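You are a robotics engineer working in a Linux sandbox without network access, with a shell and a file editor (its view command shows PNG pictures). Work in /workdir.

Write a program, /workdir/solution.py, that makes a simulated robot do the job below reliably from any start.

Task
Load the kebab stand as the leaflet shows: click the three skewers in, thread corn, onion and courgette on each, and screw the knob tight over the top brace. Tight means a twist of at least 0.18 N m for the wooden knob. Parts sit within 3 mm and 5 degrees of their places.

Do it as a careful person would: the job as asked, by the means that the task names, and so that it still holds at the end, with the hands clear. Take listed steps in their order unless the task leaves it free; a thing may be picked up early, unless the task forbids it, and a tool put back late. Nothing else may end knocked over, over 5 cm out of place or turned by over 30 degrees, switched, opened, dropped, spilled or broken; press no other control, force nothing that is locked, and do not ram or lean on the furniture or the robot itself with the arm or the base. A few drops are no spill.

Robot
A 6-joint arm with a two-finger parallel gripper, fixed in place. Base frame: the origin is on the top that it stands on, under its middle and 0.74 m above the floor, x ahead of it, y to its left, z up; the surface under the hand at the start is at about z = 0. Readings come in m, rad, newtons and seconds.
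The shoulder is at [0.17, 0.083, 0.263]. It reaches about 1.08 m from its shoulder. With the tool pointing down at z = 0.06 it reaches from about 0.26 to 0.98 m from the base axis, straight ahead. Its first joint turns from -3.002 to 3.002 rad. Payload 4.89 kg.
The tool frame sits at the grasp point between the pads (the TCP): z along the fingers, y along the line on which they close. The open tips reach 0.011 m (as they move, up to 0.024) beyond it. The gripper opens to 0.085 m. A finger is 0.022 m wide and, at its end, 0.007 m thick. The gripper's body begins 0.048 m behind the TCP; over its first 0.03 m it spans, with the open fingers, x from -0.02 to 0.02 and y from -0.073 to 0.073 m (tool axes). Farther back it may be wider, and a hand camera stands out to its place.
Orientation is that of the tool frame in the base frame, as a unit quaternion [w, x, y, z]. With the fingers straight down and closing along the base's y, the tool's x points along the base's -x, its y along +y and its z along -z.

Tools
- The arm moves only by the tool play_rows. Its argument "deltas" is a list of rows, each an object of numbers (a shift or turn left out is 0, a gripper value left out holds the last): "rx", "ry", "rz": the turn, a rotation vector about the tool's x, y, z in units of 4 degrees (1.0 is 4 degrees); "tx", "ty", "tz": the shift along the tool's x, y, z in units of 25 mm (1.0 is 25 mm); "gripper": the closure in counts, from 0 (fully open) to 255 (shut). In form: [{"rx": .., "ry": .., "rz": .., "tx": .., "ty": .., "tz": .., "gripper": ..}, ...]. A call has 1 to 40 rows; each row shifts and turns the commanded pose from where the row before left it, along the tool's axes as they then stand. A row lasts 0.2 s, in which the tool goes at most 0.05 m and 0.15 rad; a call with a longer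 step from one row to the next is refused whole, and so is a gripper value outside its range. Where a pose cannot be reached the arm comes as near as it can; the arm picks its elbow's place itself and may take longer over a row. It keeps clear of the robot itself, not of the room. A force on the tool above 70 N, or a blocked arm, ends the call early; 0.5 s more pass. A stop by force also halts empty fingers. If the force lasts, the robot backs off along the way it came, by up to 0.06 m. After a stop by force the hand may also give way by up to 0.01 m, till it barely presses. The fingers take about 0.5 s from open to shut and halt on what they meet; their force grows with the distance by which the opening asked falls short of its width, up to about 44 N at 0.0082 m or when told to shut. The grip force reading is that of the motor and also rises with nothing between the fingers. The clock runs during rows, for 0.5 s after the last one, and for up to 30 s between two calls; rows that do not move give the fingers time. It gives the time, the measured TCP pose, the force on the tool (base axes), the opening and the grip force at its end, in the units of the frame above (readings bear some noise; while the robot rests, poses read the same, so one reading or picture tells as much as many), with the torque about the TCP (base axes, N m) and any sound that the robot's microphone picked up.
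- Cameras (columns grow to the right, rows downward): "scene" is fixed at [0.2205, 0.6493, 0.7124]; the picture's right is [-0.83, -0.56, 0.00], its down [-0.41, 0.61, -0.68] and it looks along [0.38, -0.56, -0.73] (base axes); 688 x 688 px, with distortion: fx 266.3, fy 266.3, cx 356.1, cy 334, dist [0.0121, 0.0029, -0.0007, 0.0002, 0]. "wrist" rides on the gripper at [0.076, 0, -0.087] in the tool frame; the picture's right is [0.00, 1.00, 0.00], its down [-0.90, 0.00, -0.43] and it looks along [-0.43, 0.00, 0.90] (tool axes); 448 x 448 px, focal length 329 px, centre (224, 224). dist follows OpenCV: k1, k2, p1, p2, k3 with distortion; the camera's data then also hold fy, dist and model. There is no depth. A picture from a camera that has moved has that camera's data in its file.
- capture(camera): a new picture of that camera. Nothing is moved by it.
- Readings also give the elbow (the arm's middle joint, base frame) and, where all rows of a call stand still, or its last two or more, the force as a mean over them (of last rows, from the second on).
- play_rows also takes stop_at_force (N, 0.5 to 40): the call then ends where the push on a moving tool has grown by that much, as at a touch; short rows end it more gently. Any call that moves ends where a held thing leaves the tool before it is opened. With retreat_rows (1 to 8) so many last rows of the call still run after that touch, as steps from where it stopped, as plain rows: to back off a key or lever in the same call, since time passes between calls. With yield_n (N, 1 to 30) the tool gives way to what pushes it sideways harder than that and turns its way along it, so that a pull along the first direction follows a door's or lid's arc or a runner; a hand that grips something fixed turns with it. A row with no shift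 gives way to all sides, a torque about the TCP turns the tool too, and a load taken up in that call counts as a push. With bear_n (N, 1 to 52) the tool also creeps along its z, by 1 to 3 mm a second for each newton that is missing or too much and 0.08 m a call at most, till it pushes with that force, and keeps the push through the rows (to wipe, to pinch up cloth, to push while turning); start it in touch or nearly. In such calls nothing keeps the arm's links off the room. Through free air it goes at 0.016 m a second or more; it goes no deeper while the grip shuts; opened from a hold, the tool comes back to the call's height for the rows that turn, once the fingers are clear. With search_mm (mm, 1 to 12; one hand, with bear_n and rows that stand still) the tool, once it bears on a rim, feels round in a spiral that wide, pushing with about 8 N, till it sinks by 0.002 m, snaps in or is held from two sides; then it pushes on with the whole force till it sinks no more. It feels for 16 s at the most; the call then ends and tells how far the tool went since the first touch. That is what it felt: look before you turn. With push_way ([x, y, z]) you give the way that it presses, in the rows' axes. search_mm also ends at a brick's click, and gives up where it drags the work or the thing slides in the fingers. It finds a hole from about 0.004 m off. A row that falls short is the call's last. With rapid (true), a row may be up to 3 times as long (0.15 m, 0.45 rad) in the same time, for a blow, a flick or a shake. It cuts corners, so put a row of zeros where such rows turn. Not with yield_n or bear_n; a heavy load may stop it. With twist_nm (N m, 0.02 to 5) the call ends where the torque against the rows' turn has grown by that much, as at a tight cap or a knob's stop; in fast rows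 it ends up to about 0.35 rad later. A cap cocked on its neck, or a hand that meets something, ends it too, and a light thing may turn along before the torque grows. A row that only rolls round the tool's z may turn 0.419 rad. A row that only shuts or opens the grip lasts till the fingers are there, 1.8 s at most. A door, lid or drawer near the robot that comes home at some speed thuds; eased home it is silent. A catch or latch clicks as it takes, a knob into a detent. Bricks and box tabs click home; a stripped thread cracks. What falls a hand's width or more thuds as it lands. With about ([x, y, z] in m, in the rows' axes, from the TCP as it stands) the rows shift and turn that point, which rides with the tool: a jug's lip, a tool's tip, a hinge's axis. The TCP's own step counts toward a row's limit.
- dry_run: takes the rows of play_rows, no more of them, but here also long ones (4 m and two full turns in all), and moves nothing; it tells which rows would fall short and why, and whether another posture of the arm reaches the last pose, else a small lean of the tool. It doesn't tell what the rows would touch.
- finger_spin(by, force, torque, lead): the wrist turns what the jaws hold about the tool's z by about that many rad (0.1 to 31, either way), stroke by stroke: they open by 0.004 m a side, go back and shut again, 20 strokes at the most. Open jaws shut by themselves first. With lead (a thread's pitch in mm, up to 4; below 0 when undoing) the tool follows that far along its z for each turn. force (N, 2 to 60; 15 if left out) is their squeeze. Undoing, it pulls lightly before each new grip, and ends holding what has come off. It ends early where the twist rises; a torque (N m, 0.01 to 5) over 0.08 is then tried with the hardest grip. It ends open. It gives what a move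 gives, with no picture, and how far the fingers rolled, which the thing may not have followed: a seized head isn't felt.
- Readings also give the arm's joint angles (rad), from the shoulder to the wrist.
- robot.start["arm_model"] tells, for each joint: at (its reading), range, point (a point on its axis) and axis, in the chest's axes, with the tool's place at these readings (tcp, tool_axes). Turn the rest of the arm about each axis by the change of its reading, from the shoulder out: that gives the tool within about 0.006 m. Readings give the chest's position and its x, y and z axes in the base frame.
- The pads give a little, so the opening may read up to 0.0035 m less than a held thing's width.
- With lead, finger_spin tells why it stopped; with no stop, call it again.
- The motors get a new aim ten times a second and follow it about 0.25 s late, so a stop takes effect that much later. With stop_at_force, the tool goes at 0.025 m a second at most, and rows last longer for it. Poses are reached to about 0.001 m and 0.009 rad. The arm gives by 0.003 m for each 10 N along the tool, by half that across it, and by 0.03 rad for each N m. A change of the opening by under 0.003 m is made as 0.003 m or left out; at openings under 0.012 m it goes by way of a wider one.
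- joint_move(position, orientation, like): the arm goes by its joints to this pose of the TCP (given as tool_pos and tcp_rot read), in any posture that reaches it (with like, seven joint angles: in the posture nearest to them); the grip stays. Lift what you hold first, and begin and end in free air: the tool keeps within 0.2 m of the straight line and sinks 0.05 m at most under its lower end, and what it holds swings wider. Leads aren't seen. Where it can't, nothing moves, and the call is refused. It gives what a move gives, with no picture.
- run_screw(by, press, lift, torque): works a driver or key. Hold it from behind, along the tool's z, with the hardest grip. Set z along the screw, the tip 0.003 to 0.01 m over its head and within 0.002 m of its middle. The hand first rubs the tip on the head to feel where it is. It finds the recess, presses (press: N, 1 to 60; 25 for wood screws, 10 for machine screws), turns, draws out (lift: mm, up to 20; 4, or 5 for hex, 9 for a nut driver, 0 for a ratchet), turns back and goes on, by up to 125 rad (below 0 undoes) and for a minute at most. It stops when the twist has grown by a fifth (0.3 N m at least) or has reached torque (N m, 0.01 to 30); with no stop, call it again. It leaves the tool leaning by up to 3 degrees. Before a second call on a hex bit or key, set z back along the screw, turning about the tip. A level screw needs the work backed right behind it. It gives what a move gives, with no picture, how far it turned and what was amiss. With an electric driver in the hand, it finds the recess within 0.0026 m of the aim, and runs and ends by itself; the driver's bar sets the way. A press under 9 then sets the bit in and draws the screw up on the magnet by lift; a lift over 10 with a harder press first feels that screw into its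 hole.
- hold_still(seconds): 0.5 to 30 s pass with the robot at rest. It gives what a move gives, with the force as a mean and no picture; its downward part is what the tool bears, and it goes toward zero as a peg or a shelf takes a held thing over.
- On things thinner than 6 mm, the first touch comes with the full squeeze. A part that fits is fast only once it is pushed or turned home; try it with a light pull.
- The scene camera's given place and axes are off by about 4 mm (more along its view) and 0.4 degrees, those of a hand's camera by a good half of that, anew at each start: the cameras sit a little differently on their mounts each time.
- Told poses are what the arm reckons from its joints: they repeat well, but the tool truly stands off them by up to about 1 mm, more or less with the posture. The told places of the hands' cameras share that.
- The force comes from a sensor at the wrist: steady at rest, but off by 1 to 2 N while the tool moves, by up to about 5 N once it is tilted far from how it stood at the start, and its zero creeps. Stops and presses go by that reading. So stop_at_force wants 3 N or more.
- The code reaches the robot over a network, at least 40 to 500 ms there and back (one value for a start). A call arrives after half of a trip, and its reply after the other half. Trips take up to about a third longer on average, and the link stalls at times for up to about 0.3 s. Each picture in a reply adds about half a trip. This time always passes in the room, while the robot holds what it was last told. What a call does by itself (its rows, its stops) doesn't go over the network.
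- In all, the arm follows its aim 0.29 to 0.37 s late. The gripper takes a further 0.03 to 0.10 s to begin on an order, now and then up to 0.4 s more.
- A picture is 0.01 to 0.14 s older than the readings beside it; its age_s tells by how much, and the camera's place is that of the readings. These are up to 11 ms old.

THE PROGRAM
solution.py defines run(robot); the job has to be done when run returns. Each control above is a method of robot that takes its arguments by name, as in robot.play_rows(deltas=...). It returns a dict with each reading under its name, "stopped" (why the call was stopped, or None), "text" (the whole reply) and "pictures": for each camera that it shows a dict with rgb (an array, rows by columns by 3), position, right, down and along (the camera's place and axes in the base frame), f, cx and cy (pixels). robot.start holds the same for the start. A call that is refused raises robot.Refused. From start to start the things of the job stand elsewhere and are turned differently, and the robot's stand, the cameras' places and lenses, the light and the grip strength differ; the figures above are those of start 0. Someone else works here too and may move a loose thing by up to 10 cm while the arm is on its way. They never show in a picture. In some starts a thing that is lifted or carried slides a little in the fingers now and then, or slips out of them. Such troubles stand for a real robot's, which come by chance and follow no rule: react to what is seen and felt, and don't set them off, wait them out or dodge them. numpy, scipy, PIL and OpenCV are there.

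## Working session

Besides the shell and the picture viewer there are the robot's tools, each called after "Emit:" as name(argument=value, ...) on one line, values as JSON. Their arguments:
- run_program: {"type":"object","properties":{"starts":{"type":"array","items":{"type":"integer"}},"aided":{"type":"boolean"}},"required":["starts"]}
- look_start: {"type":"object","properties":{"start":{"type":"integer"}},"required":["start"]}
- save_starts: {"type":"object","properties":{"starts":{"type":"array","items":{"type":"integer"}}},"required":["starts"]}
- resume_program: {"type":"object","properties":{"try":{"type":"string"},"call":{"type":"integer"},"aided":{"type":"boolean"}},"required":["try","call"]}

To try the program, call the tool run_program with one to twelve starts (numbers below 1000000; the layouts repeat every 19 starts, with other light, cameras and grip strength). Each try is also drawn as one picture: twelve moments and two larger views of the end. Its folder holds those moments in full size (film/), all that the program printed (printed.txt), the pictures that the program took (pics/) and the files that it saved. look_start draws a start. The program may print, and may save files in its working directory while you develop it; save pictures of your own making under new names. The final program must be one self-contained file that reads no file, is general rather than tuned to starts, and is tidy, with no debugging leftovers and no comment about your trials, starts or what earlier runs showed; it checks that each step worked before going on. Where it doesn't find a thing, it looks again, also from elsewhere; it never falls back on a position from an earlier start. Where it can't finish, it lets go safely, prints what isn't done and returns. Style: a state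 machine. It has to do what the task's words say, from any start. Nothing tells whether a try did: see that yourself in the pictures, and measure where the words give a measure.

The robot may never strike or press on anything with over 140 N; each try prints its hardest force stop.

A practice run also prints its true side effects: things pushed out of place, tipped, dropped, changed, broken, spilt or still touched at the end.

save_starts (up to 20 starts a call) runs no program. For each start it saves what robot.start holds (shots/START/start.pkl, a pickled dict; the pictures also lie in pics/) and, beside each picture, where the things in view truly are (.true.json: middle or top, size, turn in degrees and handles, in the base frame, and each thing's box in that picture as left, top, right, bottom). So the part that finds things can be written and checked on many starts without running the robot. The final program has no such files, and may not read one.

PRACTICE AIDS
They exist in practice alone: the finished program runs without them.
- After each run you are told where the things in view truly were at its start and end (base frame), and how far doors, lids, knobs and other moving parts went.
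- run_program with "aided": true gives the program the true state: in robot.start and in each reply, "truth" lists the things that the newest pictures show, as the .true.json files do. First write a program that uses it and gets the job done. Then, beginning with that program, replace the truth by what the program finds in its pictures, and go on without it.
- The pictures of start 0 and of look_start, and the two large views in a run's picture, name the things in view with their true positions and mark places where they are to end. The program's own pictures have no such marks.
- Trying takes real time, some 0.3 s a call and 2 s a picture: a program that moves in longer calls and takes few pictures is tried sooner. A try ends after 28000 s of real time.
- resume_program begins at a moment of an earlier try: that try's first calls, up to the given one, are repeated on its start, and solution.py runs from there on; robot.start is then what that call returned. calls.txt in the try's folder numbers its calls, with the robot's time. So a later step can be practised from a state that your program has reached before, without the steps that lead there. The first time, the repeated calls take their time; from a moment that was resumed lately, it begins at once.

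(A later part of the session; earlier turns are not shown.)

```bash
cd /workdir && cat src/h_job*
```

```text
# ---------------------------------------------------------------- what is where

SURVEY_HEIGHT = 0.37
PALM_ON_TIP = SKEWER.seat + ROD - 0.048     # TCP height at which a seated skewer meets the palm
SURE_TWIST, AMPLE_TWIST = 0.24, 0.33        # N m; the job asks for 0.18
PATIENCE = 32               # the effort that one part may take
LOW_LEANS = deg([-62, 30])  # how far the hand can lean close to the table
AWKWARD = 6                 # the cost from which a grasp counts as a last resort
HOVER = 0.065               # the last look at a part is taken from this far above the grasp


class World:
    """The robot's picture of the table, kept up to date with the hand camera."""

    def __init__(self, arm):
        self.arm = arm
        self.room = Room(View(arm.robot.start["pictures"]["scene"]), arm.kin.pivot)
        self.mount, self.bias = np.zeros(6), np.zeros(3)
        self.camera_places = []     # as stated, from the TCP, each with the tool's axes
        self.parts = []         # loose on the table
        self.doubted = []       # strays that a close look did not bear out
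        self.rack = []          # the spots of the skewer rack's holes
        self.stand = None
        self.held = None        # the part in the hand, with its pose in the tool frame

    def pilot(self, without=None):
        """A pilot that knows of everything on the table but one thing."""
        points = [thing.surface() for thing in (self.room, self.stand, *self.parts)
                  if thing and thing is not without]
        for spot in self.rack:
            neighbour = min(self.rack, key=lambda other: abs(norm(other - spot) - RACK_PITCH))
            points.append(Pose(spot, turn(bearing(neighbour - spot) * UP)).point(RACK_TOP))
        return Pilot(self.arm, np.vstack(points), self.held)

    def outward(self, point):
        return bearing(point - self.arm.kin.pivot)

    def carried(self):
        """Where the held part is now."""
        return self.held.pose.carried_by(self.arm.position, self.arm.axes)

    def capture(self):
        picture = self.arm.robot.capture(camera="wrist")["pictures"]["wrist"]
        self.camera_places.append((picture["position"] - self.arm.position, self.arm.axes))
        return View(picture, self.mount, self.bias).without(
            self.arm.position + corners(box) @ self.arm.axes.T for box in finger_boxes(self.arm.gap))

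    def calibrate(self, views):
        """Fit the camera's mounting to views of the empty stand from several sides, after taking
        out the share of its stated place that does not turn with the tool."""
        places, axes = zip(*self.camera_places)
        terms = np.vstack([np.hstack([R, np.eye(3)[:, :2]]) for R in axes])
        self.bias = np.r_[np.linalg.lstsq(terms, np.ravel(places), rcond=None)[0][3:], 0]
        for view in views:
            view.bias = self.bias
        fit = fit_circles(views, self.stand.pose, self.stand.circles(), [0.01, 0.01, 0, 0, 0, 0.1],
                          (0.008, 0.003, 0.0015), self.mount)
        if fit.support[1:].mean() < 0.8:
            raise Setback("the pictures of the stand disagree")
        self.mount, self.stand.pose = fit.mount, fit.pose

    def look(self, poses):
        self.pilot().go(poses)
        return self.capture()

    def note_parts(self, view, centre, half):
        """Bring the list of loose parts up to date round a point; returns those seen."""
        self.room.carve(view)
        view = view.without(self.stand.columns() if self.stand else ())
        found = find_parts(view, Chart(at_height(centre, 0.027), half, 0.0015))

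        def outdated(part):
            colour, clear = view.sample(rings(part.pose.origin, [0.008, 0.012], 12))
            return ((is_table(colour) & clear).mean() > 0.9
                    or any(flat_distance(part.pose.origin, new.pose.origin) < 0.025 for new in found))

        self.parts = [part for part in self.parts if not outdated(part)] + found
        for part in found:
            self.room.exempt(part.pose.origin, 0.075 if part.kind is BRACE else 0.04)
            if part.kind is SKEWER:
                spot = at_height(part.pose.origin, 0)
                self.rack = [old for old in self.rack if norm(old - spot) > 0.025] + [spot]
        return found

    def spot_stray(self, view, centre, half, kind, but=None):
        """Look round a point for a part that has fallen, past all that is known but one thing.
        Returns the picture with these things left out, and the part's pose or None."""
        known = [part.surface() for part in self.parts + self.doubted if part is not but]
        view = view.without(known + self.stand.columns())
        return view, find_stray(view, Chart(at_height(centre, 0.02), half, 0.0015), kind)

    def vantages(self, point, swerve):
        """Three lines of sight to a point, as (heading, slant): well apart, and past the stand's load."""
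        swerves, slants = deg([grid.ravel() for grid in np.meshgrid(np.arange(-161, 162, 23), [4, 17, 30])])
        headings = self.outward(point) + swerve + swerves
        ways = np.outer(np.cos(slants), UP) - np.sin(slants)[:, None] * level(headings)
        load = np.vstack(self.stand.columns()) - point
        clearance = norm(np.cross(ways[:, None], load[load[:, 2] > 0.01])).min(1, initial=0.022)
        cost = 0.1 * abs(swerves) + 2 * abs(slants - deg(17)) - 100 * clearance
        for _ in range(3):
            best = cost.argmin()
            cost += 2 * np.exp(-norm(ways - ways[best]) / 0.2)
            yield headings[best], slants[best]

    def note_stand(self, view, centre, half):
        """Measure the stand where it was, or else search round a point; true if it is seen."""
        stand = self.stand or Stand(Pose(np.zeros(3)))
        pose = ((self.stand and fit_stand(view, stand, stand.pose))
                or find_stand(view, stand, centre, half))
        if pose:
            self.stand, stand.pose = stand, pose
            self.room.exempt(pose.origin, TRAY_RADIUS + 0.02)
        return bool(pose)

    def lacks(self, kinds):
        have = [part.kind for part in self.parts]
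        return any(have.count(kind) < kinds.count(kind) for kind in kinds)

    def sweep(self, todo, height, swerve, lost=None):
        """Look over the table, outwards from what is known, until the stand, the parts to do and
        what is round them have been seen. A part of the `lost` kind may lie in any way."""
        room, arm = self.room, self.arm
        reach = flat_distance(room.ground, arm.kin.pivot)
        unseen, untried = room.table & (reach > 0.2) & (reach < 1.05), room.table & (reach > 0.28)
        for _ in range(30):
            if self.stand:
                unseen &= flat_distance(room.ground, self.stand.pose.origin) < 0.7
            known = [thing.pose.origin for thing in (self.stand, *self.parts) if thing]
            wanted = unseen
            if self.stand and not self.lacks(todo):
                wanted = unseen & ~room.seen & (flat_distance(room.ground[:, :, None], known).min(-1) < 0.15)
            gain = room.chart.ring_mean(wanted, 0, height / 2) * untried
            if gain.max() < 0.03:
                return
            gain *= np.exp(-flat_distance(room.ground, arm.p) / 0.8
                           - flat_distance(room.ground, np.mean(known or [room.middle], 0)) / 0.4)
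            target = room.ground[np.unravel_index(gain.argmax(), gain.shape)]
            untried &= flat_distance(room.ground, target) > 0.1
            unseen &= flat_distance(room.ground, target) > 0.1
            try:
                view = self.look(viewpoints(target, self.outward(target) + swerve, height, deg(16)))
            except NoWay:
                unseen &= flat_distance(room.ground, target) > height / 2
                continue
            self.note_stand(view, target, 0.33)
            self.note_parts(view, target, 0.33)
            if self.stand and lost and lost.shades and self.lacks([lost] * todo.count(lost)):
                _, pose = self.spot_stray(view, target, 0.3, lost)
                self.parts += [Part(lost, pose, stray=True)] if pose else []
            unseen &= ~view.without(self.stand.columns() if self.stand else ()).covers(room.ground)

    def past_load(self, view):
        """A picture without what the held part covers."""
        return view.without(surface(self.carried(), [cylinder])
                            for cylinder in (self.held.kind.body if self.held else ()))

    def watch_stand(self, heading):
        """Look down on the stand and measure it; returns the picture."""
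        hang = -(self.held.surface() @ TOOL_DOWN)[:, 2].min() if self.held else 0.025
        ahead = deg(8 if self.held else 12)
        for swerve, lift in ((0, 0), (0.6, 0.1), (-0.6, 0.15), (0, 0)):
            before = at_height(self.stand.pose.origin, 0.05)
            view = self.look(viewpoints(before, heading + swerve, POST_TOP + 0.03 + hang + lift, ahead))
            if (self.note_stand(self.past_load(view), before, 0.25)
                    and flat_distance(self.stand.pose.origin, before) < 0.03):
                return view
        raise Setback("the stand is not to be seen")

    def confirm_stand(self):
        """Before the hand lets go: is the stand still under it?"""
        fit = fit_circles([self.past_load(self.capture())], self.stand.pose, self.stand.circles(),
                          [0.003, 0.003, 0, 0, 0, 0.03])
        _say("confirm", fit.support.round(2), (fit.pose.origin - self.stand.pose.origin).round(4))
        if fit.support[0] < 0.4 or norm(fit.pose.origin - self.stand.pose.origin) > 0.005:
            raise Setback("the stand has moved")


# ---------------------------------------------------------------- the job

State = enum.Enum("State", "SURVEY CALIBRATE CHOOSE LOCATE APPROACH EXAMINE LOOK_ROUND GRASP SET_DOWN CARRY "
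                           "PLUG_IN REGRIP CLICK_IN THREAD_ON SEAT_BRACE SCREW_ON UNSCREW TIGHTEN "
                           "VERIFY INSPECT RECOVER GIVE_UP FINISH DONE")
FITTING = {SKEWER: State.PLUG_IN, BRACE: State.SEAT_BRACE, KNOB: State.SCREW_ON,
           **dict.fromkeys(SLICES, State.THREAD_ON)}
EFFORT = {State.SURVEY: 4, State.LOCATE: 1, State.EXAMINE: 1, State.RECOVER: 1}    # every loop has one


def heading_of(R):
    return bearing(R[:, 1]) - np.pi / 2


def pinch(kind, pose, heading, lean=0.0, cant=0.0):
    """The tool pose that grips a part across its axis, leaning so far from that axis."""
    R = swing(pose.axis) @ attitude(heading, lean, cant)
    return pose.point((kind.grip - 0.012 + 0.008 * abs(np.sin(lean))) * UP) - 0.012 * R[:, 2], R


def ways_down(kind, lean):
    """How a part gripped with this lean can be put on the table: (cost, the tool's lean).
    Standing is best; a skewer can only lie."""
    ways = [(4, wrap(lean + side)) for side in deg([-90, 90])] + [(0, lean)] * (kind is not SKEWER)
    return [(cost + 15 * abs(goal - np.clip(goal, *LOW_LEANS)), np.clip(goal, *LOW_LEANS))
            for cost, goal in ways]


class Job:
    """The state machine: each state is the method of its name and returns the next state."""

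    def __init__(self, robot):
        self.arm = Arm(robot)
        self.world = World(self.arm)
        self.calibrated = False
        self.surveys = 0
        self.effort = 0             # since the last part went on
        self.failed = None          # the state of the last setback
        self.hemmed_in = False      # was that for lack of a way?
        self.misses = 0             # of the place on the stand, with the present grip
        self.part = None            # the one being fetched
        self.sightings = []         # of that part: (picture, pose)
        self.grasp_pose = None
        self.fumbles = []           # grasp poses that failed since the last part went on
        self.place = None           # on the stand
        self.rise = 0.0             # of a part that sits loose there, above its seat
        self.twist = 0.0            # to which the knob was tightened

    def run(self, state=State.SURVEY):
        while state is not State.DONE:
            try:
                state = getattr(self, state.name.lower())()
            except Setback as why:
                print(f"{state.name.lower()}: {why}")
                self.failed, self.hemmed_in = state, isinstance(why, NoWay)
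                state = State.RECOVER
            self.effort += EFFORT.get(state, 0)
            if state in EFFORT and self.effort > PATIENCE:
                state = State.GIVE_UP

    def still_to_load(self):
        done = len(self.world.stand.loads) if self.world.stand else 0
        return [kind for kind in LEAFLET_ORDER for _ in range(kind.count)][done:]

    def survey(self):
        """Find the stand and the parts, and see what is round them."""
        arm, world = self.arm, self.world
        todo = self.still_to_load()

        arm.line(world.pilot().over(arm.p, arm.R, max(arm.p[2], SURVEY_HEIGHT)))
        arm.settle()
        world.sweep(todo, SURVEY_HEIGHT - 0.045 * (-self.surveys % 3), (0, 0, 1.5, -1.5)[self.surveys % 4],
                    lost=todo[0] if self.surveys else None)
        self.surveys += 1
        if not world.stand or todo[0] not in [part.kind for part in world.parts]:
            world.doubted.clear()
            raise Setback(f"no {todo[0].name if world.stand else 'stand'} was found")
        return State.CHOOSE

    def calibrate(self):
        """Find how the camera really sits on the hand, from all sides of the empty stand."""
        world, stand = self.world, self.world.stand
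        views = []
        for swerve, height in ((0, SURVEY_HEIGHT), (-115, 0.215), (0, 0.215), (115, 0.215)):
            centre = at_height(stand.pose.origin, SOCKET_TOP)
            views.append(world.look(viewpoints(centre, world.outward(centre) + deg(swerve), height)))
            if not world.note_stand(views[-1], centre, 0.25):
                raise Setback("the stand is not where it was")
        world.calibrate(views)
        self.calibrated = True
        return State.CHOOSE

    def choose(self):
        """Take up the leaflet's next step."""
        world, todo = self.world, self.still_to_load()
        if not todo:
            return State.FINISH
        parts = [part for part in world.parts if part.kind is todo[0]]
        if not parts or not world.stand:
            return State.INSPECT if self.calibrated else State.SURVEY
        if not self.calibrated:
            return State.CALIBRATE
        strays = [part for part in parts if part.stray]
        if strays:
            self.part = strays[-1]
            return State.EXAMINE
        self.part = min(parts, key=lambda part: next(self.grasps(part), [np.inf])[0])
        return State.LOCATE

    def rank_grasps(self, part, options, way_up):
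        def fumbled(p, R):
            return sum(norm(p - q) < 0.02 and np.trace(R.T @ S) > 2.8 for q, S in self.fumbles)

        options = [(cost + 3 * fumbled(p, R), p, R) for cost, p, R in options]
< truncated lines 292-448 >
...and let go of it if the stand comes along."""
        arm = self.arm
        arm.line(arm.p + 0.008 * UP, step=0.004, rest=3)
        if arm.force[2] < -7:
            arm.line(arm.p - 0.008 * UP, step=0.004)
            self.release()
            raise Setback("the part is fast in the stand")

    def lean(self):
        """How far the hand leans from the axis of the part that it holds."""
        axis = self.world.held.pose.axis
        return np.arctan2(-axis[0], -axis[2])

    def tool_pose(self, pose):
        """Where the tool has to be for the held part to have this pose."""
        held = self.world.held.pose
        R = pose.axes @ held.axes.T
        return pose.origin - R @ held.origin, R

    def lower(self, z, force, step=0.005):
        """Feel the held part down to a height; returns by how much it stays above it."""
        arm = self.arm
        origin = self.world.held.pose.carried_by(arm.p, arm.R).origin
        arm.feel(arm.p + (z - origin[2]) * UP, force, step)
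        return self.world.carried().origin[2] - z

    def insert(self, z, slack, step):
        """Feel the held part down to within `slack` of a height. When it has missed before,
        feel round for the hole as well."""
        arm, world = self.arm, self.world
        short = self.lower(z, 12, step)
        if short > slack and self.misses:
            arm.call("play_rows", deltas=[{}], bear_n=8, search_mm=5, push_way=(-UP @ arm.R).tolist())
            arm.lose_track()
            short = world.carried().origin[2] - z
        if short > slack:
            self.misses += 1
            raise Setback(f"the {world.held.kind.name} did not go into its place")
        if abs(self.lean()) < deg(20):
            world.confirm_stand()

    def release(self, kind=None):
        """Open the fingers and lift them clear."""
        arm, world = self.arm, self.world
        arm.jaws((kind or world.held.kind).width + 0.014)
        world.held = None
        arm.line(world.pilot().over(arm.p, arm.R, arm.p[2] + 0.08), step=0.025)

    def set_down(self):
        """Put the held part on a free spot in easy reach, to be gripped afresh."""
        arm, world, held = self.arm, self.world, self.world.held
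        kind, room, pilot = held.kind, world.room, world.pilot()
        free = ndimage.binary_erosion(room.bare & room.table, iterations=6)
        reach = flat_distance(room.ground, arm.kin.pivot)
        spots = room.ground[free & (reach > 0.38) & (reach < 0.82)]
        if not len(spots):
            raise Setback("no free spot is known")
        nearest = KDTree(pilot.obstacles).query
        space = np.minimum(nearest(spots + 0.015 * UP)[0], nearest(spots + 0.14 * UP)[0] - 0.06).clip(max=0.1)
        chance = 0.002 * self.effort * np.random.default_rng(self.effort).random(len(spots))
        strain = np.maximum(abs(flat_distance(spots, arm.kin.pivot) - 0.57) - 0.11, 0)
        spot = spots[np.argmax(space + chance - 0.5 * strain - 0.05 * flat_distance(spots, arm.p))]
        options = []
        for (cost, lean), heading in itertools.product(ways_down(kind, self.lean()), HEADINGS):
            R = attitude(heading, lean, held.pose.axis[1] / 2)    # the pads may have squared it up
            rise = -lowest_point(kind, R @ held.pose.origin, R @ held.pose.axis)
            options.append((cost + norm(rotvec(arm.R.T @ R)) / 5, spot + rise * UP, R))
        p, R = pilot.reach(pilot.rank(options, kind.width + 0.014, HOVER * UP), 0.025 * UP)
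        arm.feel(p - 0.006 * UP, 4, 0.003)
        pose = held.pose.carried_by(p, R)
        lying = pose.tilt > deg(30)
        self.part = Part(kind, pose if lying else Pose(at_height(pose.origin, kind.top)), lying)
        world.parts.append(self.part)
        self.release()
        return State.EXAMINE if lying else State.LOCATE

    def placings(self):
        """Ways to hold the part over a place that is ready for it, best first: (cost, p, R)."""
        world, stand, kind = self.world, self.world.stand, self.world.held.kind
        yaws = np.arange(3) * 2 * np.pi / 3 if kind is BRACE else HEADINGS
        seat = stand.seat(kind, self.place)
        inward = bearing(stand.pose.origin - seat.origin)
        options = []
        for yaw in yaws:
            p, R = self.tool_pose(seat.changed(np.r_[0, 0, 0, yaw * UP]))
            cost = 0.1 * abs(self.arm.kin.frame(p, R)[3])
            if self.place is not None:
                cost += 0.2 * abs(wrap(heading_of(R) - inward))
            options.append((cost, p + (self.lowest(kind) - kind.seat) * UP, R))
        return world.pilot().rank(options, kind.width + 0.014, 0.08 * UP)

    def carry(self):
        """Bring the part over its place, measuring the stand on the way."""
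        arm, world, stand = self.arm, self.world, self.world.stand
        kind = world.held.kind
        self.place = stand.free_places(kind)[0]
        _, _, R = next(self.placings(), (0, 0, arm.R))
        view = world.watch_stand(heading_of(R))
        self.check_grip(view)
        rise = POST_TOP + 0.012 + kind.depth - self.lowest(kind)
        world.pilot().reach(self.placings(), rise * UP)
        return FITTING[kind]

    def lowest(self, kind):
        """How far down the hand can bring a part before a skewer's point meets the palm."""
        return max(kind.seat, PALM_ON_TIP + 0.005 - kind.grip) if kind in SLICES else kind.seat

    def check_grip(self, view):
        """Allow for the part having shifted in the fingers."""
        arm, world, kind = self.arm, self.world, self.world.held.kind
        if not arm.holds(kind.width):
            raise Setback(f"the {kind.name} has slipped out")
        expected = world.carried()
        seen = fit_held_brace(view, expected) if kind is BRACE else fit_held(view, kind, expected)
        if seen:
            _say("slid", (expected.origin - seen.origin).round(4), np.degrees(wrap(seen.yaw - expected.yaw)).round(1))
            world.held.pose = seen.seen_from(arm.position, arm.axes)

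    def plug_in(self):
        """Put the skewer's peg into its socket."""
        self.arm.sounds.clear()
        if self.lower(SOCKET_TOP + PEG + 0.012, 6) > 0.004:
            self.misses += 1
            raise Setback("the skewer met something above its socket")
        self.insert(SKEWER.seat - 0.003, 0.011, 0.003)
        if abs(self.lean()) < deg(3):
            return State.CLICK_IN
        self.release()
        self.rise = 0.006
        return State.REGRIP

    def regrip(self):
        """Take a part that sits loose in its place from straight above."""
        arm, world, stand, kind = self.arm, self.world, self.world.stand, self.still_to_load()[0]
        pose = stand.seat(kind, self.place).changed(np.r_[self.rise * UP, 0, 0, 0])
        inward = bearing(stand.pose.origin - pose.origin)
        arm.jaws(kind.width + 0.022)
        p, _ = world.pilot().reach([(0, *pinch(kind, pose, inward + way)) for way in (0, np.pi)], 0.08 * UP)
        arm.feel(p, 7)
        self.squeeze(kind)
        arm.sounds.clear()
        world.held = Part(kind, pose.seen_from(arm.position, arm.axes))
        return State.CLICK_IN if kind is SKEWER else FITTING[kind]

    def click_in(self):
        """Press on the skewer's point with the palm till it clicks, or proves to be home."""
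        arm = self.arm
        for depth in np.arange(0.014, 0.032, 0.003):
            if (arm.heard("snap", "click") or arm.force[2] > 55
                    or arm.follow(arm.straight(at_height(arm.p, PALM_ON_TIP - depth), arm.R, 0.004))):
                break
        home = arm.heard("snap", "click") or arm.force[2] > 45 and abs(arm.position[2] - PALM_ON_TIP) < 0.002
        arm.follow(arm.straight(at_height(arm.p, max(arm.position[2], PALM_ON_TIP)), arm.R, 0.01))
        if not home:
            self.misses += 1
            raise Setback("the skewer did not click in")
        self.release()
        if arm.heard("pop"):
            raise Setback("the skewer sprang out of its catch")
        return State.VERIFY

    def thread_on(self):
        """Lower the slice over the skewer as far as the palm allows, and let it slide home."""
        kind = self.world.held.kind
        lowest = self.lowest(kind) + 0.001
        self.insert(lowest, SKEWER.seat + ROD + kind.depth - 0.016 - lowest, 0.005)
        self.release()
        return State.VERIFY

    def seat_brace(self):
        """Lower the hub over the post, and the three eyes over the skewers."""
        self.insert(BRACE.seat - 0.003, 0.011, 0.003)
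        self.release()
        return State.VERIFY

    def start_thread(self):
        """Turn the knob with the wrist until a light pull finds it fast; returns how far it turned."""
        arm, step = self.arm, deg(70)
        for turned in np.arange(3) * step:
            if turned:
                arm.line(arm.p, arm.R @ turn(step * UP))
            before = arm.position
            arm.line(arm.p + 0.0045 * UP, rest=3)
            fast = arm.force[2] < -3 and norm(arm.position - before) < 0.002
            arm.line(arm.p - 0.005 * UP)
            _say("pull", fast)
            if fast:
                return turned
        self.misses += 2
        raise Setback("the knob missed the thread")

    def screw_on(self):
        """Start the knob on the post and spin it down until it meets the brace."""
        arm, world = self.arm, self.world
        rise = self.lower(KNOB.seat, 5, 0.003)
        _say("knob rise", rise)
        if rise > 0.012:
            self.misses += 1
            raise Setback("the knob did not go onto the post")
        world.confirm_stand()
        rolled = self.start_thread()
        world.held, stopped = None, None
        while rolled < 2 * THREAD and not stopped:
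            stopped = arm.call("finger_spin", by=24, force=20, torque=0.07, lead=THREAD_PITCH)
            arm.lose_track()
            rolled += arm.reading["fingers rolled"]
        expected = min(THREAD, 2 * np.pi * 1000 * rise / THREAD_PITCH)
        return State.TIGHTEN if stopped and rolled > expected - 11 else State.UNSCREW

    def unscrew(self):
        """The knob binds early or turns for ever: take it off, to start afresh."""
        arm, world = self.arm, self.world
        for _ in range(2):
            arm.call("finger_spin", by=-24, force=20, lead=-THREAD_PITCH)
            arm.lose_track()
            if arm.holds(KNOB.width):
                world.held = Part(KNOB, Pose(KNOB.grip * UP, TOOL_DOWN))
                break
        self.misses += 2
        raise Setback("the knob did not take the thread")

    def tighten(self):
        """Turn the knob on with the hardest grip, pressing down so that the stand stays put."""
        arm = self.arm
        arm.line(at_height(arm.p, KNOB.seat + KNOB.grip), arm.R @ turn(-arm.roll * UP))
        slack, twists, self.twist = arm.twist_at_rest(), [0.0], 0.0
        arm.jaws(0)
        arm.line(arm.p - 0.004 * UP)
        while self.twist < AMPLE_TWIST and len(twists) - np.argmax(twists) < 7 and len(twists) < 22:
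            arm.line(arm.p, arm.R @ turn(deg(7) * UP))
            twists.append(arm.twist - slack)
            self.twist = max(self.twist, np.mean(twists[-2:]))
        _say("twists", np.round(twists, 2).tolist())
        arm.line(arm.p + 0.004 * UP)
        arm.jaws(KNOB.width + 0.014)
        if self.twist < SURE_TWIST:
            raise Setback(f"the knob took only {self.twist:.2f} N m")
        self.release(KNOB)
        return State.VERIFY

    def verify(self):
        """Look whether the part sits where it should."""
        world, stand, kind = self.world, self.world.stand, self.still_to_load()[0]
        stand.loads.append((kind, self.place))
        for swerve in (0, 1.0, -1.0):
            try:
                view = world.watch_stand(heading_of(self.arm.R) + swerve)
            except Setback:
                break
            rise = height_over_seat(view, kind, stand.seat(kind, self.place))
            _say("rise", rise)
            if rise is not None and (rise < 0.004 or kind in (CORN, ONION)):
                self.effort = 0
                self.fumbles.clear()
                return State.CHOOSE
        stand.loads.pop()
        raise Setback(f"the {kind.name} does not sit in its place")

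    def inspect(self):
        """A part has gone astray: see first whether it is on the stand."""
        world, stand, kind = self.world, self.world.stand, self.still_to_load()[0]
        with contextlib.suppress(Setback):
            view = world.watch_stand(world.outward(stand.pose.origin) + np.sin(self.effort))
            for self.place in stand.free_places(kind):
                self.rise = height_over_seat(view, kind, stand.seat(kind, self.place))
                _say("inspect", self.place, self.rise)
                if self.rise is not None:
                    return State.VERIFY if kind in (CORN, ONION) else State.REGRIP
        return State.SURVEY

    def back_out(self):
        """Lift the hand clear, opening it unless it holds a part."""
        arm, world = self.arm, self.world
        if world.held and not arm.holds(world.held.kind.width):
            world.held = None
        if not world.held:
            arm.jaws(min(arm.gap + 0.016, 0.085) if arm.gap > 0.01 else 0.03)
        arm.lose_track()
        if world.held:
            self.try_weight()
        hang = -(world.held.surface() @ arm.R.T)[:, 2].min() if world.held else 0.025
        arm.line(world.pilot().over(arm.p, arm.R, max(arm.p[2], POST_TOP + 0.02 + hang)), step=0.02)
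        arm.settle()

    def recover(self):
        """Go on with the part if it is still in the hand; look for it at once if it fell."""
        world = self.world
        self.back_out()
        if world.held:
            return State.SET_DOWN if self.misses > 1 or self.failed is State.SET_DOWN else State.CARRY
        if self.failed is State.TIGHTEN:
            return State.TIGHTEN
        if self.hemmed_in and self.failed in (State.APPROACH, State.EXAMINE):
            return State.LOOK_ROUND
        todo = self.still_to_load()
        astray = self.calibrated and world.lacks([kind for kind in todo if kind is todo[0]])
        return State.INSPECT if astray else State.CHOOSE

    def give_up(self):
        """Put down whatever is held, and tell what is left."""
        for _ in range(3):
            try:
                self.back_out()
                if self.world.held:
                    self.set_down()
                break
            except Setback as why:
                print(f"giving up: {why}")
                self.effort += 1
        print("Not done:", ", ".join(kind.name for kind in self.still_to_load()) or "moving clear")
        return State.DONE

    def finish(self):
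        """Take the hand well clear."""
        arm = self.arm
        arm.line(self.world.pilot().over(arm.p, arm.R, SURVEY_HEIGHT))
        print(f"The stand is loaded; the knob was tightened to {self.twist:.2f} N m.")
        return State.DONE


def run(robot):
    Job(robot).run()
```

Emit:
run_program(starts=[82,83,84,85,86,87,88,89,90,91], aided=false)

```text
start 82: the program ran to its end; ended at 1108 s after 586 calls; force stops 0; side effects: none; picture: runs/057_start82/film.png
truly, at the start (base frame, m): kebab stand middle [0.325, 0.684, 0.078], turned -87.0 degrees; corn wheel middle [0.221, 0.509, 0.023], turned -113.0 degrees; corn wheel middle [0.106, 0.581, 0.015], turned 145.0 degrees; corn wheel middle [0.366, 0.468, 0.023], turned -170.0 degrees; onion slice middle [0.05, 0.402, 0.012], turned -134.0 degrees; onion slice middle [0.384, 0.267, 0.012], turned 112.0 degrees; onion slice middle [0.179, 0.714, 0.012], turned -60.0 degrees; courgette slice middle [0.018, 0.489, 0.014], turned 16.0 degrees; courgette slice middle [0.395, 0.385, 0.022], turned -94.0 degrees; courgette slice middle [0.313, 0.394, 0.022], turned -166.0 degrees; top brace middle [0.05, 0.832, 0.009], turned -26.0 degrees; steel skewer middle [0.287, 0.836, 0.078], turned -93.0 degrees; steel skewer middle [0.342, 0.833, 0.078], turned -93.0 degrees; steel skewer middle [0.397, 0.831, 0.078], turned -93.0 degrees; wooden knob middle [0.312, 0.954, 0.016], turned 92.0 degrees
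truly, at the end (base frame, m): kebab stand middle [0.325, 0.683, 0.078], turned -87.0 degrees; corn wheel middle [0.354, 0.638, 0.049], turned -63.0 degrees; corn wheel middle [0.273, 0.679, 0.049], turned 59.0 degrees; corn wheel middle [0.35, 0.73, 0.049], turned 25.0 degrees; onion slice middle [0.35, 0.73, 0.076], turned 31.0 degrees; onion slice middle [0.355, 0.638, 0.076], turned -175.0 degrees; onion slice middle [0.273, 0.68, 0.076], turned -168.0 degrees; courgette slice middle [0.273, 0.68, 0.102], turned -84.0 degrees; courgette slice middle [0.355, 0.638, 0.102], turned -31.0 degrees; courgette slice middle [0.35, 0.73, 0.102], turned 28.0 degrees; top brace middle [0.312, 0.682, 0.138], turned -88.0 degrees; steel skewer middle [0.349, 0.73, 0.08], turned -176.0 degrees; steel skewer middle [0.354, 0.638, 0.08], turned -21.0 degrees; steel skewer middle [0.273, 0.68, 0.08], turned -161.0 degrees; wooden knob middle [0.325, 0.683, 0.163], turned -95.0 degrees; leaflet middle [0.548, 0.611, 0.133], turned -87.0 degrees
carry: the part has slipped out
plug_in: the part has slipped out
grasp: the fingers closed to 0.0348 m on the courgette slice
carry: the part has slipped out
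The stand is loaded; the knob was tightened to 0.39 N m.

start 83: the program ran to its end; ended at 759 s after 436 calls; force stops 0; side effects: none; picture: runs/057_start83/film.png
truly, at the start (base frame, m): kebab stand middle [0.625, -0.299, 0.078], turned 174.0 degrees; corn wheel middle [0.627, -0.111, 0.015], turned 61.0 degrees; corn wheel middle [0.33, -0.372, 0.023], turned -3.0 degrees; corn wheel middle [0.524, -0.122, 0.015], turned -12.0 degrees; onion slice middle [0.228, -0.429, 0.012], turned -37.0 degrees; onion slice middle [0.261, -0.22, 0.012], turned 106.0 degrees; onion slice middle [0.453, -0.302, 0.02], turned 131.0 degrees; courgette slice middle [0.419, -0.423, 0.014], turned -95.0 degrees; courgette slice middle [0.375, -0.086, 0.014], turned -100.0 degrees; courgette slice middle [0.47, -0.224, 0.022], turned 24.0 degrees; top brace middle [0.852, -0.149, 0.009], turned 145.0 degrees; steel skewer middle [0.767, -0.308, 0.078], turned 180.0 degrees; steel skewer middle [0.767, -0.363, 0.078], turned 180.0 degrees; steel skewer middle [0.767, -0.418, 0.078], turned 180.0 degrees; wooden knob middle [0.874, -0.262, 0.016], turned -20.0 degrees; vegetable board middle [0.403, -0.28, 0.004], turned -180.0 degrees
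truly, at the end (base frame, m): kebab stand middle [0.624, -0.298, 0.078], turned 175.0 degrees; corn wheel middle [0.667, -0.329, 0.049], turned -132.0 degrees; corn wheel middle [0.628, -0.245, 0.049], turned -51.0 degrees; corn wheel middle [0.575, -0.32, 0.049], turned 29.0 degrees; onion slice middle [0.667, -0.329, 0.076], turned -169.0 degrees; onion slice middle [0.575, -0.32, 0.076], turned 134.0 degrees; onion slice middle [0.629, -0.245, 0.076], turned 80.0 degrees; courgette slice middle [0.576, -0.319, 0.102], turned -1.0 degrees; courgette slice middle [0.629, -0.245, 0.102], turned -169.0 degrees; courgette slice middle [0.667, -0.329, 0.102], turned -152.0 degrees; top brace middle [0.625, -0.285, 0.138], turned 173.0 degrees; steel skewer middle [0.629, -0.245, 0.08], turned 104.0 degrees; steel skewer middle [0.667, -0.329, 0.08], turned 22.0 degrees; steel skewer middle [0.576, -0.32, 0.08], turned -36.0 degrees; wooden knob middle [0.624, -0.298, 0.163], turned 95.0 degrees; leaflet middle [0.605, -0.564, 0.133], turned -180.0 degrees
The stand is loaded; the knob was tightened to 0.33 N m.

start 84: the program ran to its end; ended at 944 s after 460 calls; force stops 0; side effects: none; picture: runs/057_start84/film.png
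truly, at the start (base frame, m): kebab stand middle [0.682, -0.29, 0.078], turned -180.0 degrees; corn wheel middle [0.336, -0.349, 0.021], turned 41.0 degrees; corn wheel middle [0.519, -0.03, 0.015], turned -56.0 degrees; corn wheel middle [0.552, -0.403, 0.021], turned -92.0 degrees; onion slice middle [0.44, -0.077, 0.012], turned 119.0 degrees; onion slice middle [0.462, -0.411, 0.016], turned -133.0 degrees; onion slice middle [0.329, -0.442, 0.012], turned 68.0 degrees; courgette slice middle [0.34, -0.112, 0.014], turned 30.0 degrees; courgette slice middle [0.817, -0.209, 0.014], turned -10.0 degrees; courgette slice middle [0.398, -0.274, 0.022], turned 114.0 degrees; top brace middle [0.952, -0.342, 0.009], turned 153.0 degrees; steel skewer middle [0.815, -0.293, 0.078], turned -177.0 degrees; steel skewer middle [0.818, -0.348, 0.078], turned -177.0 degrees; steel skewer middle [0.82, -0.403, 0.078], turned -177.0 degrees; wooden knob middle [0.674, -0.098, 0.016], turned -18.0 degrees; vegetable board middle [0.453, -0.28, 0.004], turned 180.0 degrees
truly, at the end (base frame, m): kebab stand middle [0.677, -0.23, 0.078], turned 179.0 degrees; corn wheel middle [0.722, -0.257, 0.049], turned -101.0 degrees; corn wheel middle [0.677, -0.177, 0.049], turned -148.0 degrees; corn wheel middle [0.63, -0.256, 0.049], turned 29.0 degrees; onion slice middle [0.677, -0.176, 0.076], turned 39.0 degrees; onion slice middle [0.63, -0.256, 0.076], turned -35.0 degrees; onion slice middle [0.723, -0.258, 0.076], turned -56.0 degrees; courgette slice middle [0.678, -0.177, 0.102], turned -42.0 degrees; courgette slice middle [0.63, -0.256, 0.102], turned 49.0 degrees; courgette slice middle [0.723, -0.257, 0.102], turned -38.0 degrees; top brace middle [0.677, -0.217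, 0.138], turned 178.0 degrees; steel skewer middle [0.677, -0.177, 0.08], turned 107.0 degrees; steel skewer middle [0.722, -0.257, 0.08], turned 32.0 degrees; steel skewer middle [0.63, -0.256, 0.08], turned -78.0 degrees; wooden knob middle [0.677, -0.23, 0.163], turned 149.0 degrees; skewer block middle [0.818, -0.347, 0.012], turned -178.0 degrees
calibrate: the pictures of the stand disagree
The stand is loaded; the knob was tightened to 0.39 N m.

start 85: the program ran to its end; ended at 787 s after 516 calls; force stops 0; side effects: none; picture: runs/057_start85/film.png
truly, at the start (base frame, m): kebab stand middle [0.581, -0.279, 0.078], turned 177.0 degrees; corn wheel middle [0.343, -0.275, 0.023], turned 149.0 degrees; corn wheel middle [0.32, -0.026, 0.015], turned -129.0 degrees; corn wheel middle [0.563, -0.083, 0.015], turned -53.0 degrees; onion slice middle [0.237, -0.2, 0.018], turned 62.0 degrees; onion slice middle [0.525, -0.42, 0.012], turned -25.0 degrees; onion slice middle [0.434, -0.087, 0.012], turned 64.0 degrees; courgette slice middle [0.226, -0.32, 0.018], turned 123.0 degrees; courgette slice middle [0.447, -0.272, 0.022], turned -116.0 degrees; courgette slice middle [0.403, -0.387, 0.022], turned -138.0 degrees; top brace middle [0.788, -0.166, 0.009], turned 39.0 degrees; steel skewer middle [0.76, -0.299, 0.078], turned 176.0 degrees; steel skewer middle [0.756, -0.354, 0.078], turned 176.0 degrees; steel skewer middle [0.752, -0.409, 0.078], turned 176.0 degrees; wooden knob middle [0.67, -0.089, 0.016], turned 89.0 degrees
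truly, at the end (base frame, m): kebab stand middle [0.581, -0.279, 0.078], turned 177.0 degrees; corn wheel middle [0.343, -0.275, 0.023], turned 149.0 degrees; corn wheel middle [0.32, -0.026, 0.015], turned -129.0 degrees; corn wheel middle [0.563, -0.083, 0.015], turned -53.0 degrees; onion slice middle [0.237, -0.2, 0.018], turned 62.0 degrees; onion slice middle [0.525, -0.42, 0.012], turned -25.0 degrees; onion slice middle [0.434, -0.087, 0.012], turned 64.0 degrees; courgette slice middle [0.226, -0.32, 0.018], turned 123.0 degrees; courgette slice middle [0.447, -0.272, 0.022], turned -116.0 degrees; courgette slice middle [0.403, -0.387, 0.022], turned -138.0 degrees; top brace middle [0.788, -0.166, 0.009], turned 39.0 degrees; steel skewer middle [0.534, -0.303, 0.08], turned -137.0 degrees; steel skewer middle [0.584, -0.226, 0.08], turned 132.0 degrees; steel skewer middle [0.626, -0.308, 0.08], turned 22.0 degrees; wooden knob middle [0.67, -0.089, 0.016], turned 89.0 degrees; vegetable board middle [0.353, -0.28, 0.004], turned 180.0 degrees
survey: no corn wheel was found
survey: no corn wheel was found
examine: a close look did not show the corn wheel
survey: no corn wheel was found
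survey: no corn wheel was found
Not done: corn wheel, corn wheel, corn wheel, onion slice, onion slice, onion slice, courgette slice, courgette slice, courgette slice, top brace, knob

start 86: the program ran to its end; ended at 956 s after 457 calls; force stops 0; side effects: none; picture: runs/057_start86/film.png
truly, at the start (base frame, m): kebab stand middle [0.579, -0.288, 0.078], turned 175.0 degrees; corn wheel middle [0.549, -0.059, 0.015], turned -45.0 degrees; corn wheel middle [0.248, -0.494, 0.015], turned 155.0 degrees; corn wheel middle [0.428, -0.06, 0.015], turned 33.0 degrees; onion slice middle [0.274, -0.07, 0.012], turned -7.0 degrees; onion slice middle [0.342, -0.338, 0.02], turned -67.0 degrees; onion slice middle [0.465, -0.427, 0.012], turned 178.0 degrees; courgette slice middle [0.526, -0.427, 0.014], turned -164.0 degrees; courgette slice middle [0.727, -0.222, 0.014], turned -65.0 degrees; courgette slice middle [0.263, -0.26, 0.022], turned 144.0 degrees; top brace middle [0.82, -0.083, 0.009], turned 123.0 degrees; steel skewer middle [0.752, -0.309, 0.078], turned 173.0 degrees; steel skewer middle [0.745, -0.363, 0.078], turned 173.0 degrees; steel skewer middle [0.739, -0.418, 0.078], turned 173.0 degrees; wooden knob middle [0.863, -0.379, 0.016], turned -80.0 degrees
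truly, at the end (base frame, m): kebab stand middle [0.579, -0.288, 0.078], turned 176.0 degrees; corn wheel middle [0.531, -0.311, 0.049], turned -13.0 degrees; corn wheel middle [0.583, -0.235, 0.049], turned 127.0 degrees; corn wheel middle [0.623, -0.318, 0.049], turned -170.0 degrees; onion slice middle [0.583, -0.236, 0.076], turned -82.0 degrees; onion slice middle [0.623, -0.318, 0.076], turned 139.0 degrees; onion slice middle [0.531, -0.311, 0.076], turned -81.0 degrees; courgette slice middle [0.531, -0.311, 0.102], turned -68.0 degrees; courgette slice middle [0.623, -0.318, 0.102], turned 115.0 degrees; courgette slice middle [0.583, -0.235, 0.102], turned 100.0 degrees; top brace middle [0.59, -0.296, 0.138], turned 54.0 degrees; steel skewer middle [0.583, -0.235, 0.08], turned 99.0 degrees; steel skewer middle [0.623, -0.318, 0.08], turned 20.0 degrees; steel skewer middle [0.531, -0.311, 0.08], turned -80.0 degrees; wooden knob middle [0.579, -0.288, 0.163], turned 12.0 degrees; leaflet middle [0.555, -0.564, 0.133], turned -180.0 degrees
The stand is loaded; the knob was tightened to 0.39 N m.

start 87: the program ran to its end; ended at 1018 s after 488 calls; force stops 0; side effects: none; picture: runs/057_start87/film.png
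truly, at the start (base frame, m): kebab stand middle [0.632, -0.294, 0.078], turned -179.0 degrees; corn wheel middle [0.614, -0.082, 0.015], turned 82.0 degrees; corn wheel middle [0.3, -0.275, 0.023], turned 15.0 degrees; corn wheel middle [0.292, -0.471, 0.015], turned 96.0 degrees; onion slice middle [0.276, -0.161, 0.019], turned 2.0 degrees; onion slice middle [0.508, -0.059, 0.012], turned 156.0 degrees; onion slice middle [0.616, -0.428, 0.012], turned -80.0 degrees; courgette slice middle [0.365, -0.376, 0.022], turned 11.0 degrees; courgette slice middle [0.269, -0.349, 0.022], turned -119.0 degrees; courgette slice middle [0.535, -0.156, 0.014], turned 75.0 degrees; top brace middle [0.894, -0.16, 0.009], turned -13.0 degrees; steel skewer middle [0.767, -0.301, 0.078], turned -176.0 degrees; steel skewer middle [0.771, -0.356, 0.078], turned -176.0 degrees; steel skewer middle [0.775, -0.411, 0.078], turned -176.0 degrees; wooden knob middle [0.709, -0.052, 0.016], turned -35.0 degrees; knurled nut middle [0.14, -0.385, 0.008], turned 180.0 degrees
truly, at the end (base frame, m): kebab stand middle [0.632, -0.294, 0.078], turned -179.0 degrees; corn wheel middle [0.631, -0.241, 0.049], turned 4.0 degrees; corn wheel middle [0.679, -0.32, 0.049], turned -129.0 degrees; corn wheel middle [0.587, -0.322, 0.049], turned -176.0 degrees; onion slice middle [0.63, -0.241, 0.076], turned -53.0 degrees; onion slice middle [0.679, -0.319, 0.076], turned -32.0 degrees; onion slice middle [0.587, -0.321, 0.076], turned 52.0 degrees; courgette slice middle [0.631, -0.24, 0.102], turned -26.0 degrees; courgette slice middle [0.679, -0.32, 0.102], turned 101.0 degrees; courgette slice middle [0.586, -0.322, 0.102], turned 127.0 degrees; top brace middle [0.621, -0.3,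 0.138], turned -60.0 degrees; steel skewer middle [0.631, -0.241, 0.08], turned 112.0 degrees; steel skewer middle [0.678, -0.319, 0.08], turned 170.0 degrees; steel skewer middle [0.587, -0.321, 0.08], turned -68.0 degrees; wooden knob middle [0.632, -0.294, 0.163], turned 55.0 degrees; leaflet middle [0.605, -0.564, 0.133], turned 180.0 degrees
carry: the part has slipped out
The stand is loaded; the knob was tightened to 0.37 N m.

start 88: the program ran to its end; ended at 423 s after 266 calls; force stops 0; side effects: none; picture: runs/057_start88/film.png
truly, at the start (base frame, m): kebab stand middle [0.625, -0.28, 0.078], turned -180.0 degrees; corn wheel middle [0.478, -0.204, 0.023], turned 180.0 degrees; corn wheel middle [0.281, -0.269, 0.02], turned -147.0 degrees; corn wheel middle [0.274, -0.191, 0.019], turned -128.0 degrees; onion slice middle [0.388, -0.185, 0.02], turned -90.0 degrees; onion slice middle [0.573, -0.09, 0.012], turned 91.0 degrees; onion slice middle [0.471, -0.103, 0.012], turned -134.0 degrees; courgette slice middle [0.409, -0.264, 0.022], turned -26.0 degrees; courgette slice middle [0.317, -0.458, 0.014], turned 57.0 degrees; courgette slice middle [0.213, -0.381, 0.014], turned -168.0 degrees; top brace middle [0.852, -0.18, 0.009], turned -125.0 degrees; steel skewer middle [0.766, -0.314, 0.078], turned -157.0 degrees; steel skewer middle [0.787, -0.365, 0.078], turned -157.0 degrees; steel skewer middle [0.809, -0.415, 0.078], turned -157.0 degrees; vegetable board middle [0.403, -0.28, 0.004], turned 180.0 degrees; skewer block middle [0.787, -0.365, 0.012], turned -157.0 degrees
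truly, at the end (base frame, m): kebab stand middle [0.625, -0.28, 0.078], turned -180.0 degrees; corn wheel middle [0.478, -0.204, 0.023], turned 180.0 degrees; corn wheel middle [0.281, -0.269, 0.02], turned -147.0 degrees; corn wheel middle [0.274, -0.191, 0.019], turned -128.0 degrees; onion slice middle [0.388, -0.185, 0.02], turned -90.0 degrees; onion slice middle [0.573, -0.09, 0.012], turned 91.0 degrees; onion slice middle [0.471, -0.103, 0.012], turned -134.0 degrees; courgette slice middle [0.409, -0.264, 0.022], turned -26.0 degrees; courgette slice middle [0.317, -0.458, 0.014], turned 57.0 degrees; courgette slice middle [0.213, -0.381, 0.014], turned -168.0 degrees; steel skewer middle [0.766, -0.314, 0.078], turned -157.0 degrees; steel skewer middle [0.787, -0.365, 0.078], turned -157.0 degrees; steel skewer middle [0.809, -0.415, 0.078], turned -157.0 degrees; skewer block middle [0.787, -0.365, 0.012], turned -157.0 degrees; leaflet middle [0.604, -0.566, 0.133], turned 179.0 degrees; vegetable board middle [0.403, -0.28, 0.004], turned 180.0 degrees
calibrate: the stand is not where it was
calibrate: the stand is not where it was
calibrate: the stand is not where it was
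calibrate: the stand is not where it was
calibrate: the stand is not where it was
calibrate: the stand is not where it was
calibrate: the stand is not where it was
calibrate: the stand is not where it was
calibrate: the stand is not where it was
calibrate: the stand is not where it was
calibrate: the stand is not where it was
calibrate: the stand is not where it was
calibrate: the stand is not where it was
calibrate: the stand is not where it was
calibrate: the stand is not where it was
calibrate: the stand is not where it was
calibrate: the stand is not where it was
calibrate: the stand is not where it was
calibrate: the stand is not where it was
calibrate: the stand is not where it was
calibrate: the stand is not where it was
calibrate: the stand is not where it was
calibrate: the stand is not where it was
calibrate: the stand is not where it was
calibrate: the stand is not where it was
calibrate: the stand is not where it was
calibrate: the stand is not where it was
calibrate: the stand is not where it was
calibrate: the stand is not where it was
calibrate: the stand is not where it was
calibrate: the stand is not where it was
calibrate: the stand is not where it was
calibrate: the stand is not where it was
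Not done: skewer, skewer, skewer, corn wheel, corn wheel, corn wheel, onion slice, onion slice, onion slice, courgette slice, courgette slice, courgette slice, top brace, knob

start 89: the program ran to its end; ended at 733 s after 479 calls; force stops 0; side effects: none; picture: runs/057_start89/film.png
truly, at the start (base frame, m): kebab stand middle [0.683, -0.323, 0.078], turned 179.0 degrees; corn wheel middle [0.701, -0.086, 0.015], turned -100.0 degrees; corn wheel middle [0.379, -0.15, 0.019], turned -144.0 degrees; corn wheel middle [0.541, -0.12, 0.015], turned 145.0 degrees; onion slice middle [0.457, -0.221, 0.02], turned 143.0 degrees; onion slice middle [0.505, -0.04, 0.012], turned -124.0 degrees; onion slice middle [0.52, -0.43, 0.012], turned -9.0 degrees; courgette slice middle [0.308, -0.411, 0.014], turned -20.0 degrees; courgette slice middle [0.362, -0.257, 0.022], turned 171.0 degrees; courgette slice middle [0.39, -0.465, 0.014], turned 104.0 degrees; top brace middle [0.932, -0.2, 0.009], turned 18.0 degrees; steel skewer middle [0.82, -0.295, 0.078], turned 180.0 degrees; steel skewer middle [0.82, -0.35, 0.078], turned 180.0 degrees; steel skewer middle [0.82, -0.405, 0.078], turned 180.0 degrees; wooden knob middle [0.947, -0.432, 0.016], turned 95.0 degrees
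truly, at the end (base frame, m): kebab stand middle [0.683, -0.322, 0.078], turned 179.0 degrees; corn wheel middle [0.684, -0.269, 0.049], turned 169.0 degrees; corn wheel middle [0.636, -0.348, 0.049], turned -93.0 degrees; corn wheel middle [0.729, -0.35, 0.049], turned -50.0 degrees; onion slice middle [0.729, -0.349, 0.076], turned -29.0 degrees; onion slice middle [0.684, -0.269, 0.076], turned 159.0 degrees; onion slice middle [0.636, -0.349, 0.076], turned 100.0 degrees; courgette slice middle [0.684, -0.269, 0.102], turned -52.0 degrees; courgette slice middle [0.729, -0.35, 0.102], turned 12.0 degrees; courgette slice middle [0.636, -0.348, 0.102], turned -178.0 degrees; top brace middle [0.671, -0.328, 0.138], turned -62.0 degrees; steel skewer middle [0.728, -0.349, 0.08], turned 28.0 degrees; steel skewer middle [0.684, -0.269, 0.08], turned 131.0 degrees; steel skewer middle [0.637, -0.348, 0.08], turned -91.0 degrees; wooden knob middle [0.683, -0.322, 0.163], turned -156.0 degrees; leaflet middle [0.67, -0.566, 0.133], turned -180.0 degrees
grasp: the fingers closed to 0.0380 m on the corn wheel
The stand is loaded; the knob was tightened to 0.35 N m.

start 90: the program ran to its end; ended at 909 s after 547 calls; force stops 0; side effects: none; picture: runs/057_start90/film.png
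truly, at the start (base frame, m): kebab stand middle [0.214, 0.589, 0.078], turned 89.0 degrees; corn wheel middle [0.424, 0.293, 0.015], turned -57.0 degrees; corn wheel middle [0.382, 0.648, 0.015], turned -106.0 degrees; corn wheel middle [0.412, 0.565, 0.015], turned 133.0 degrees; onion slice middle [0.273, 0.456, 0.02], turned -26.0 degrees; onion slice middle [0.226, 0.209, 0.012], turned 88.0 degrees; onion slice middle [0.369, 0.16, 0.012], turned 80.0 degrees; courgette slice middle [0.143, 0.362, 0.022], turned 120.0 degrees; courgette slice middle [0.284, 0.371, 0.022], turned 73.0 degrees; courgette slice middle [0.347, 0.453, 0.022], turned 114.0 degrees; top brace middle [0.109, 0.807, 0.009], turned -158.0 degrees; steel skewer middle [0.305, 0.762, 0.078], turned -106.0 degrees; steel skewer middle [0.358, 0.747, 0.078], turned -106.0 degrees; steel skewer middle [0.411, 0.732, 0.078], turned -106.0 degrees; wooden knob middle [0.298, 0.833, 0.016], turned 135.0 degrees; knurled nut middle [0.385, 0.09, 0.008], turned -90.0 degrees
truly, at the end (base frame, m): kebab stand middle [0.214, 0.587, 0.078], turned 89.0 degrees; corn wheel middle [0.268, 0.585, 0.049], turned 77.0 degrees; corn wheel middle [0.187, 0.541, 0.049], turned -56.0 degrees; corn wheel middle [0.189, 0.633, 0.049], turned 44.0 degrees; onion slice middle [0.268, 0.586, 0.076], turned 106.0 degrees; onion slice middle [0.187, 0.542, 0.076], turned 61.0 degrees; onion slice middle [0.19, 0.633, 0.076], turned 85.0 degrees; courgette slice middle [0.187, 0.541, 0.102], turned 97.0 degrees; courgette slice middle [0.268, 0.586, 0.102], turned -169.0 degrees; courgette slice middle [0.189, 0.634, 0.102], turned -8.0 degrees; top brace middle [0.208, 0.599, 0.138], turned -153.0 degrees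; steel skewer middle [0.189, 0.634, 0.08], turned 126.0 degrees; steel skewer middle [0.267, 0.586, 0.08], turned 43.0 degrees; steel skewer middle [0.187, 0.542, 0.08], turned -37.0 degrees; wooden knob middle [0.214, 0.587, 0.163], turned -111.0 degrees; skewer block middle [0.359, 0.747, 0.012], turned -106.0 degrees
plug_in: the part has slipped out
carry: the part has slipped out
carry: the part has slipped out
The stand is loaded; the knob was tightened to 0.39 N m.

start 91: the program ran to its end; ended at 798 s after 445 calls; force stops 0; side effects: none; picture: runs/057_start91/film.png
truly, at the start (base frame, m): kebab stand middle [0.573, -0.294, 0.078], turned -180.0 degrees; corn wheel middle [0.706, -0.19, 0.015], turned -155.0 degrees; corn wheel middle [0.213, -0.259, 0.015], turned 179.0 degrees; corn wheel middle [0.308, -0.406, 0.02], turned 18.0 degrees; onion slice middle [0.424, -0.096, 0.012], turned -3.0 degrees; onion slice middle [0.228, -0.182, 0.016], turned -68.0 degrees; onion slice middle [0.33, -0.291, 0.02], turned 42.0 degrees; courgette slice middle [0.552, -0.101, 0.014], turned 62.0 degrees; courgette slice middle [0.428, -0.28, 0.022], turned -60.0 degrees; courgette slice middle [0.242, -0.452, 0.014], turned -179.0 degrees; top brace middle [0.823, -0.113, 0.009], turned -162.0 degrees; steel skewer middle [0.718, -0.29, 0.078], turned -168.0 degrees; steel skewer middle [0.729, -0.344, 0.078], turned -168.0 degrees; steel skewer middle [0.741, -0.398, 0.078], turned -168.0 degrees; wooden knob middle [0.622, -0.087, 0.016], turned -36.0 degrees; vegetable board middle [0.353, -0.28, 0.004], turned 180.0 degrees
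truly, at the end (base frame, m): kebab stand middle [0.573, -0.292, 0.078], turned -179.0 degrees; corn wheel middle [0.619, -0.318, 0.049], turned 11.0 degrees; corn wheel middle [0.527, -0.319, 0.049], turned -144.0 degrees; corn wheel middle [0.572, -0.239, 0.049], turned -56.0 degrees; onion slice middle [0.572, -0.239, 0.076], turned -85.0 degrees; onion slice middle [0.528, -0.319, 0.076], turned -135.0 degrees; onion slice middle [0.619, -0.318, 0.076], turned -117.0 degrees; courgette slice middle [0.619, -0.318, 0.102], turned -137.0 degrees; courgette slice middle [0.527, -0.319, 0.102], turned 10.0 degrees; courgette slice middle [0.572, -0.239, 0.102], turned 163.0 degrees; top brace middle [0.573, -0.279, 0.138], turned 180.0 degrees; steel skewer middle [0.527, -0.32, 0.08], turned -115.0 degrees; steel skewer middle [0.572, -0.239, 0.08], turned 134.0 degrees; steel skewer middle [0.619, -0.318, 0.08], turned 14.0 degrees; wooden knob middle [0.573, -0.292, 0.163], turned 66.0 degrees; leaflet middle [0.581, -0.554, 0.133], turned 176.0 degrees
The stand is loaded; the knob was tightened to 0.34 N m.
```

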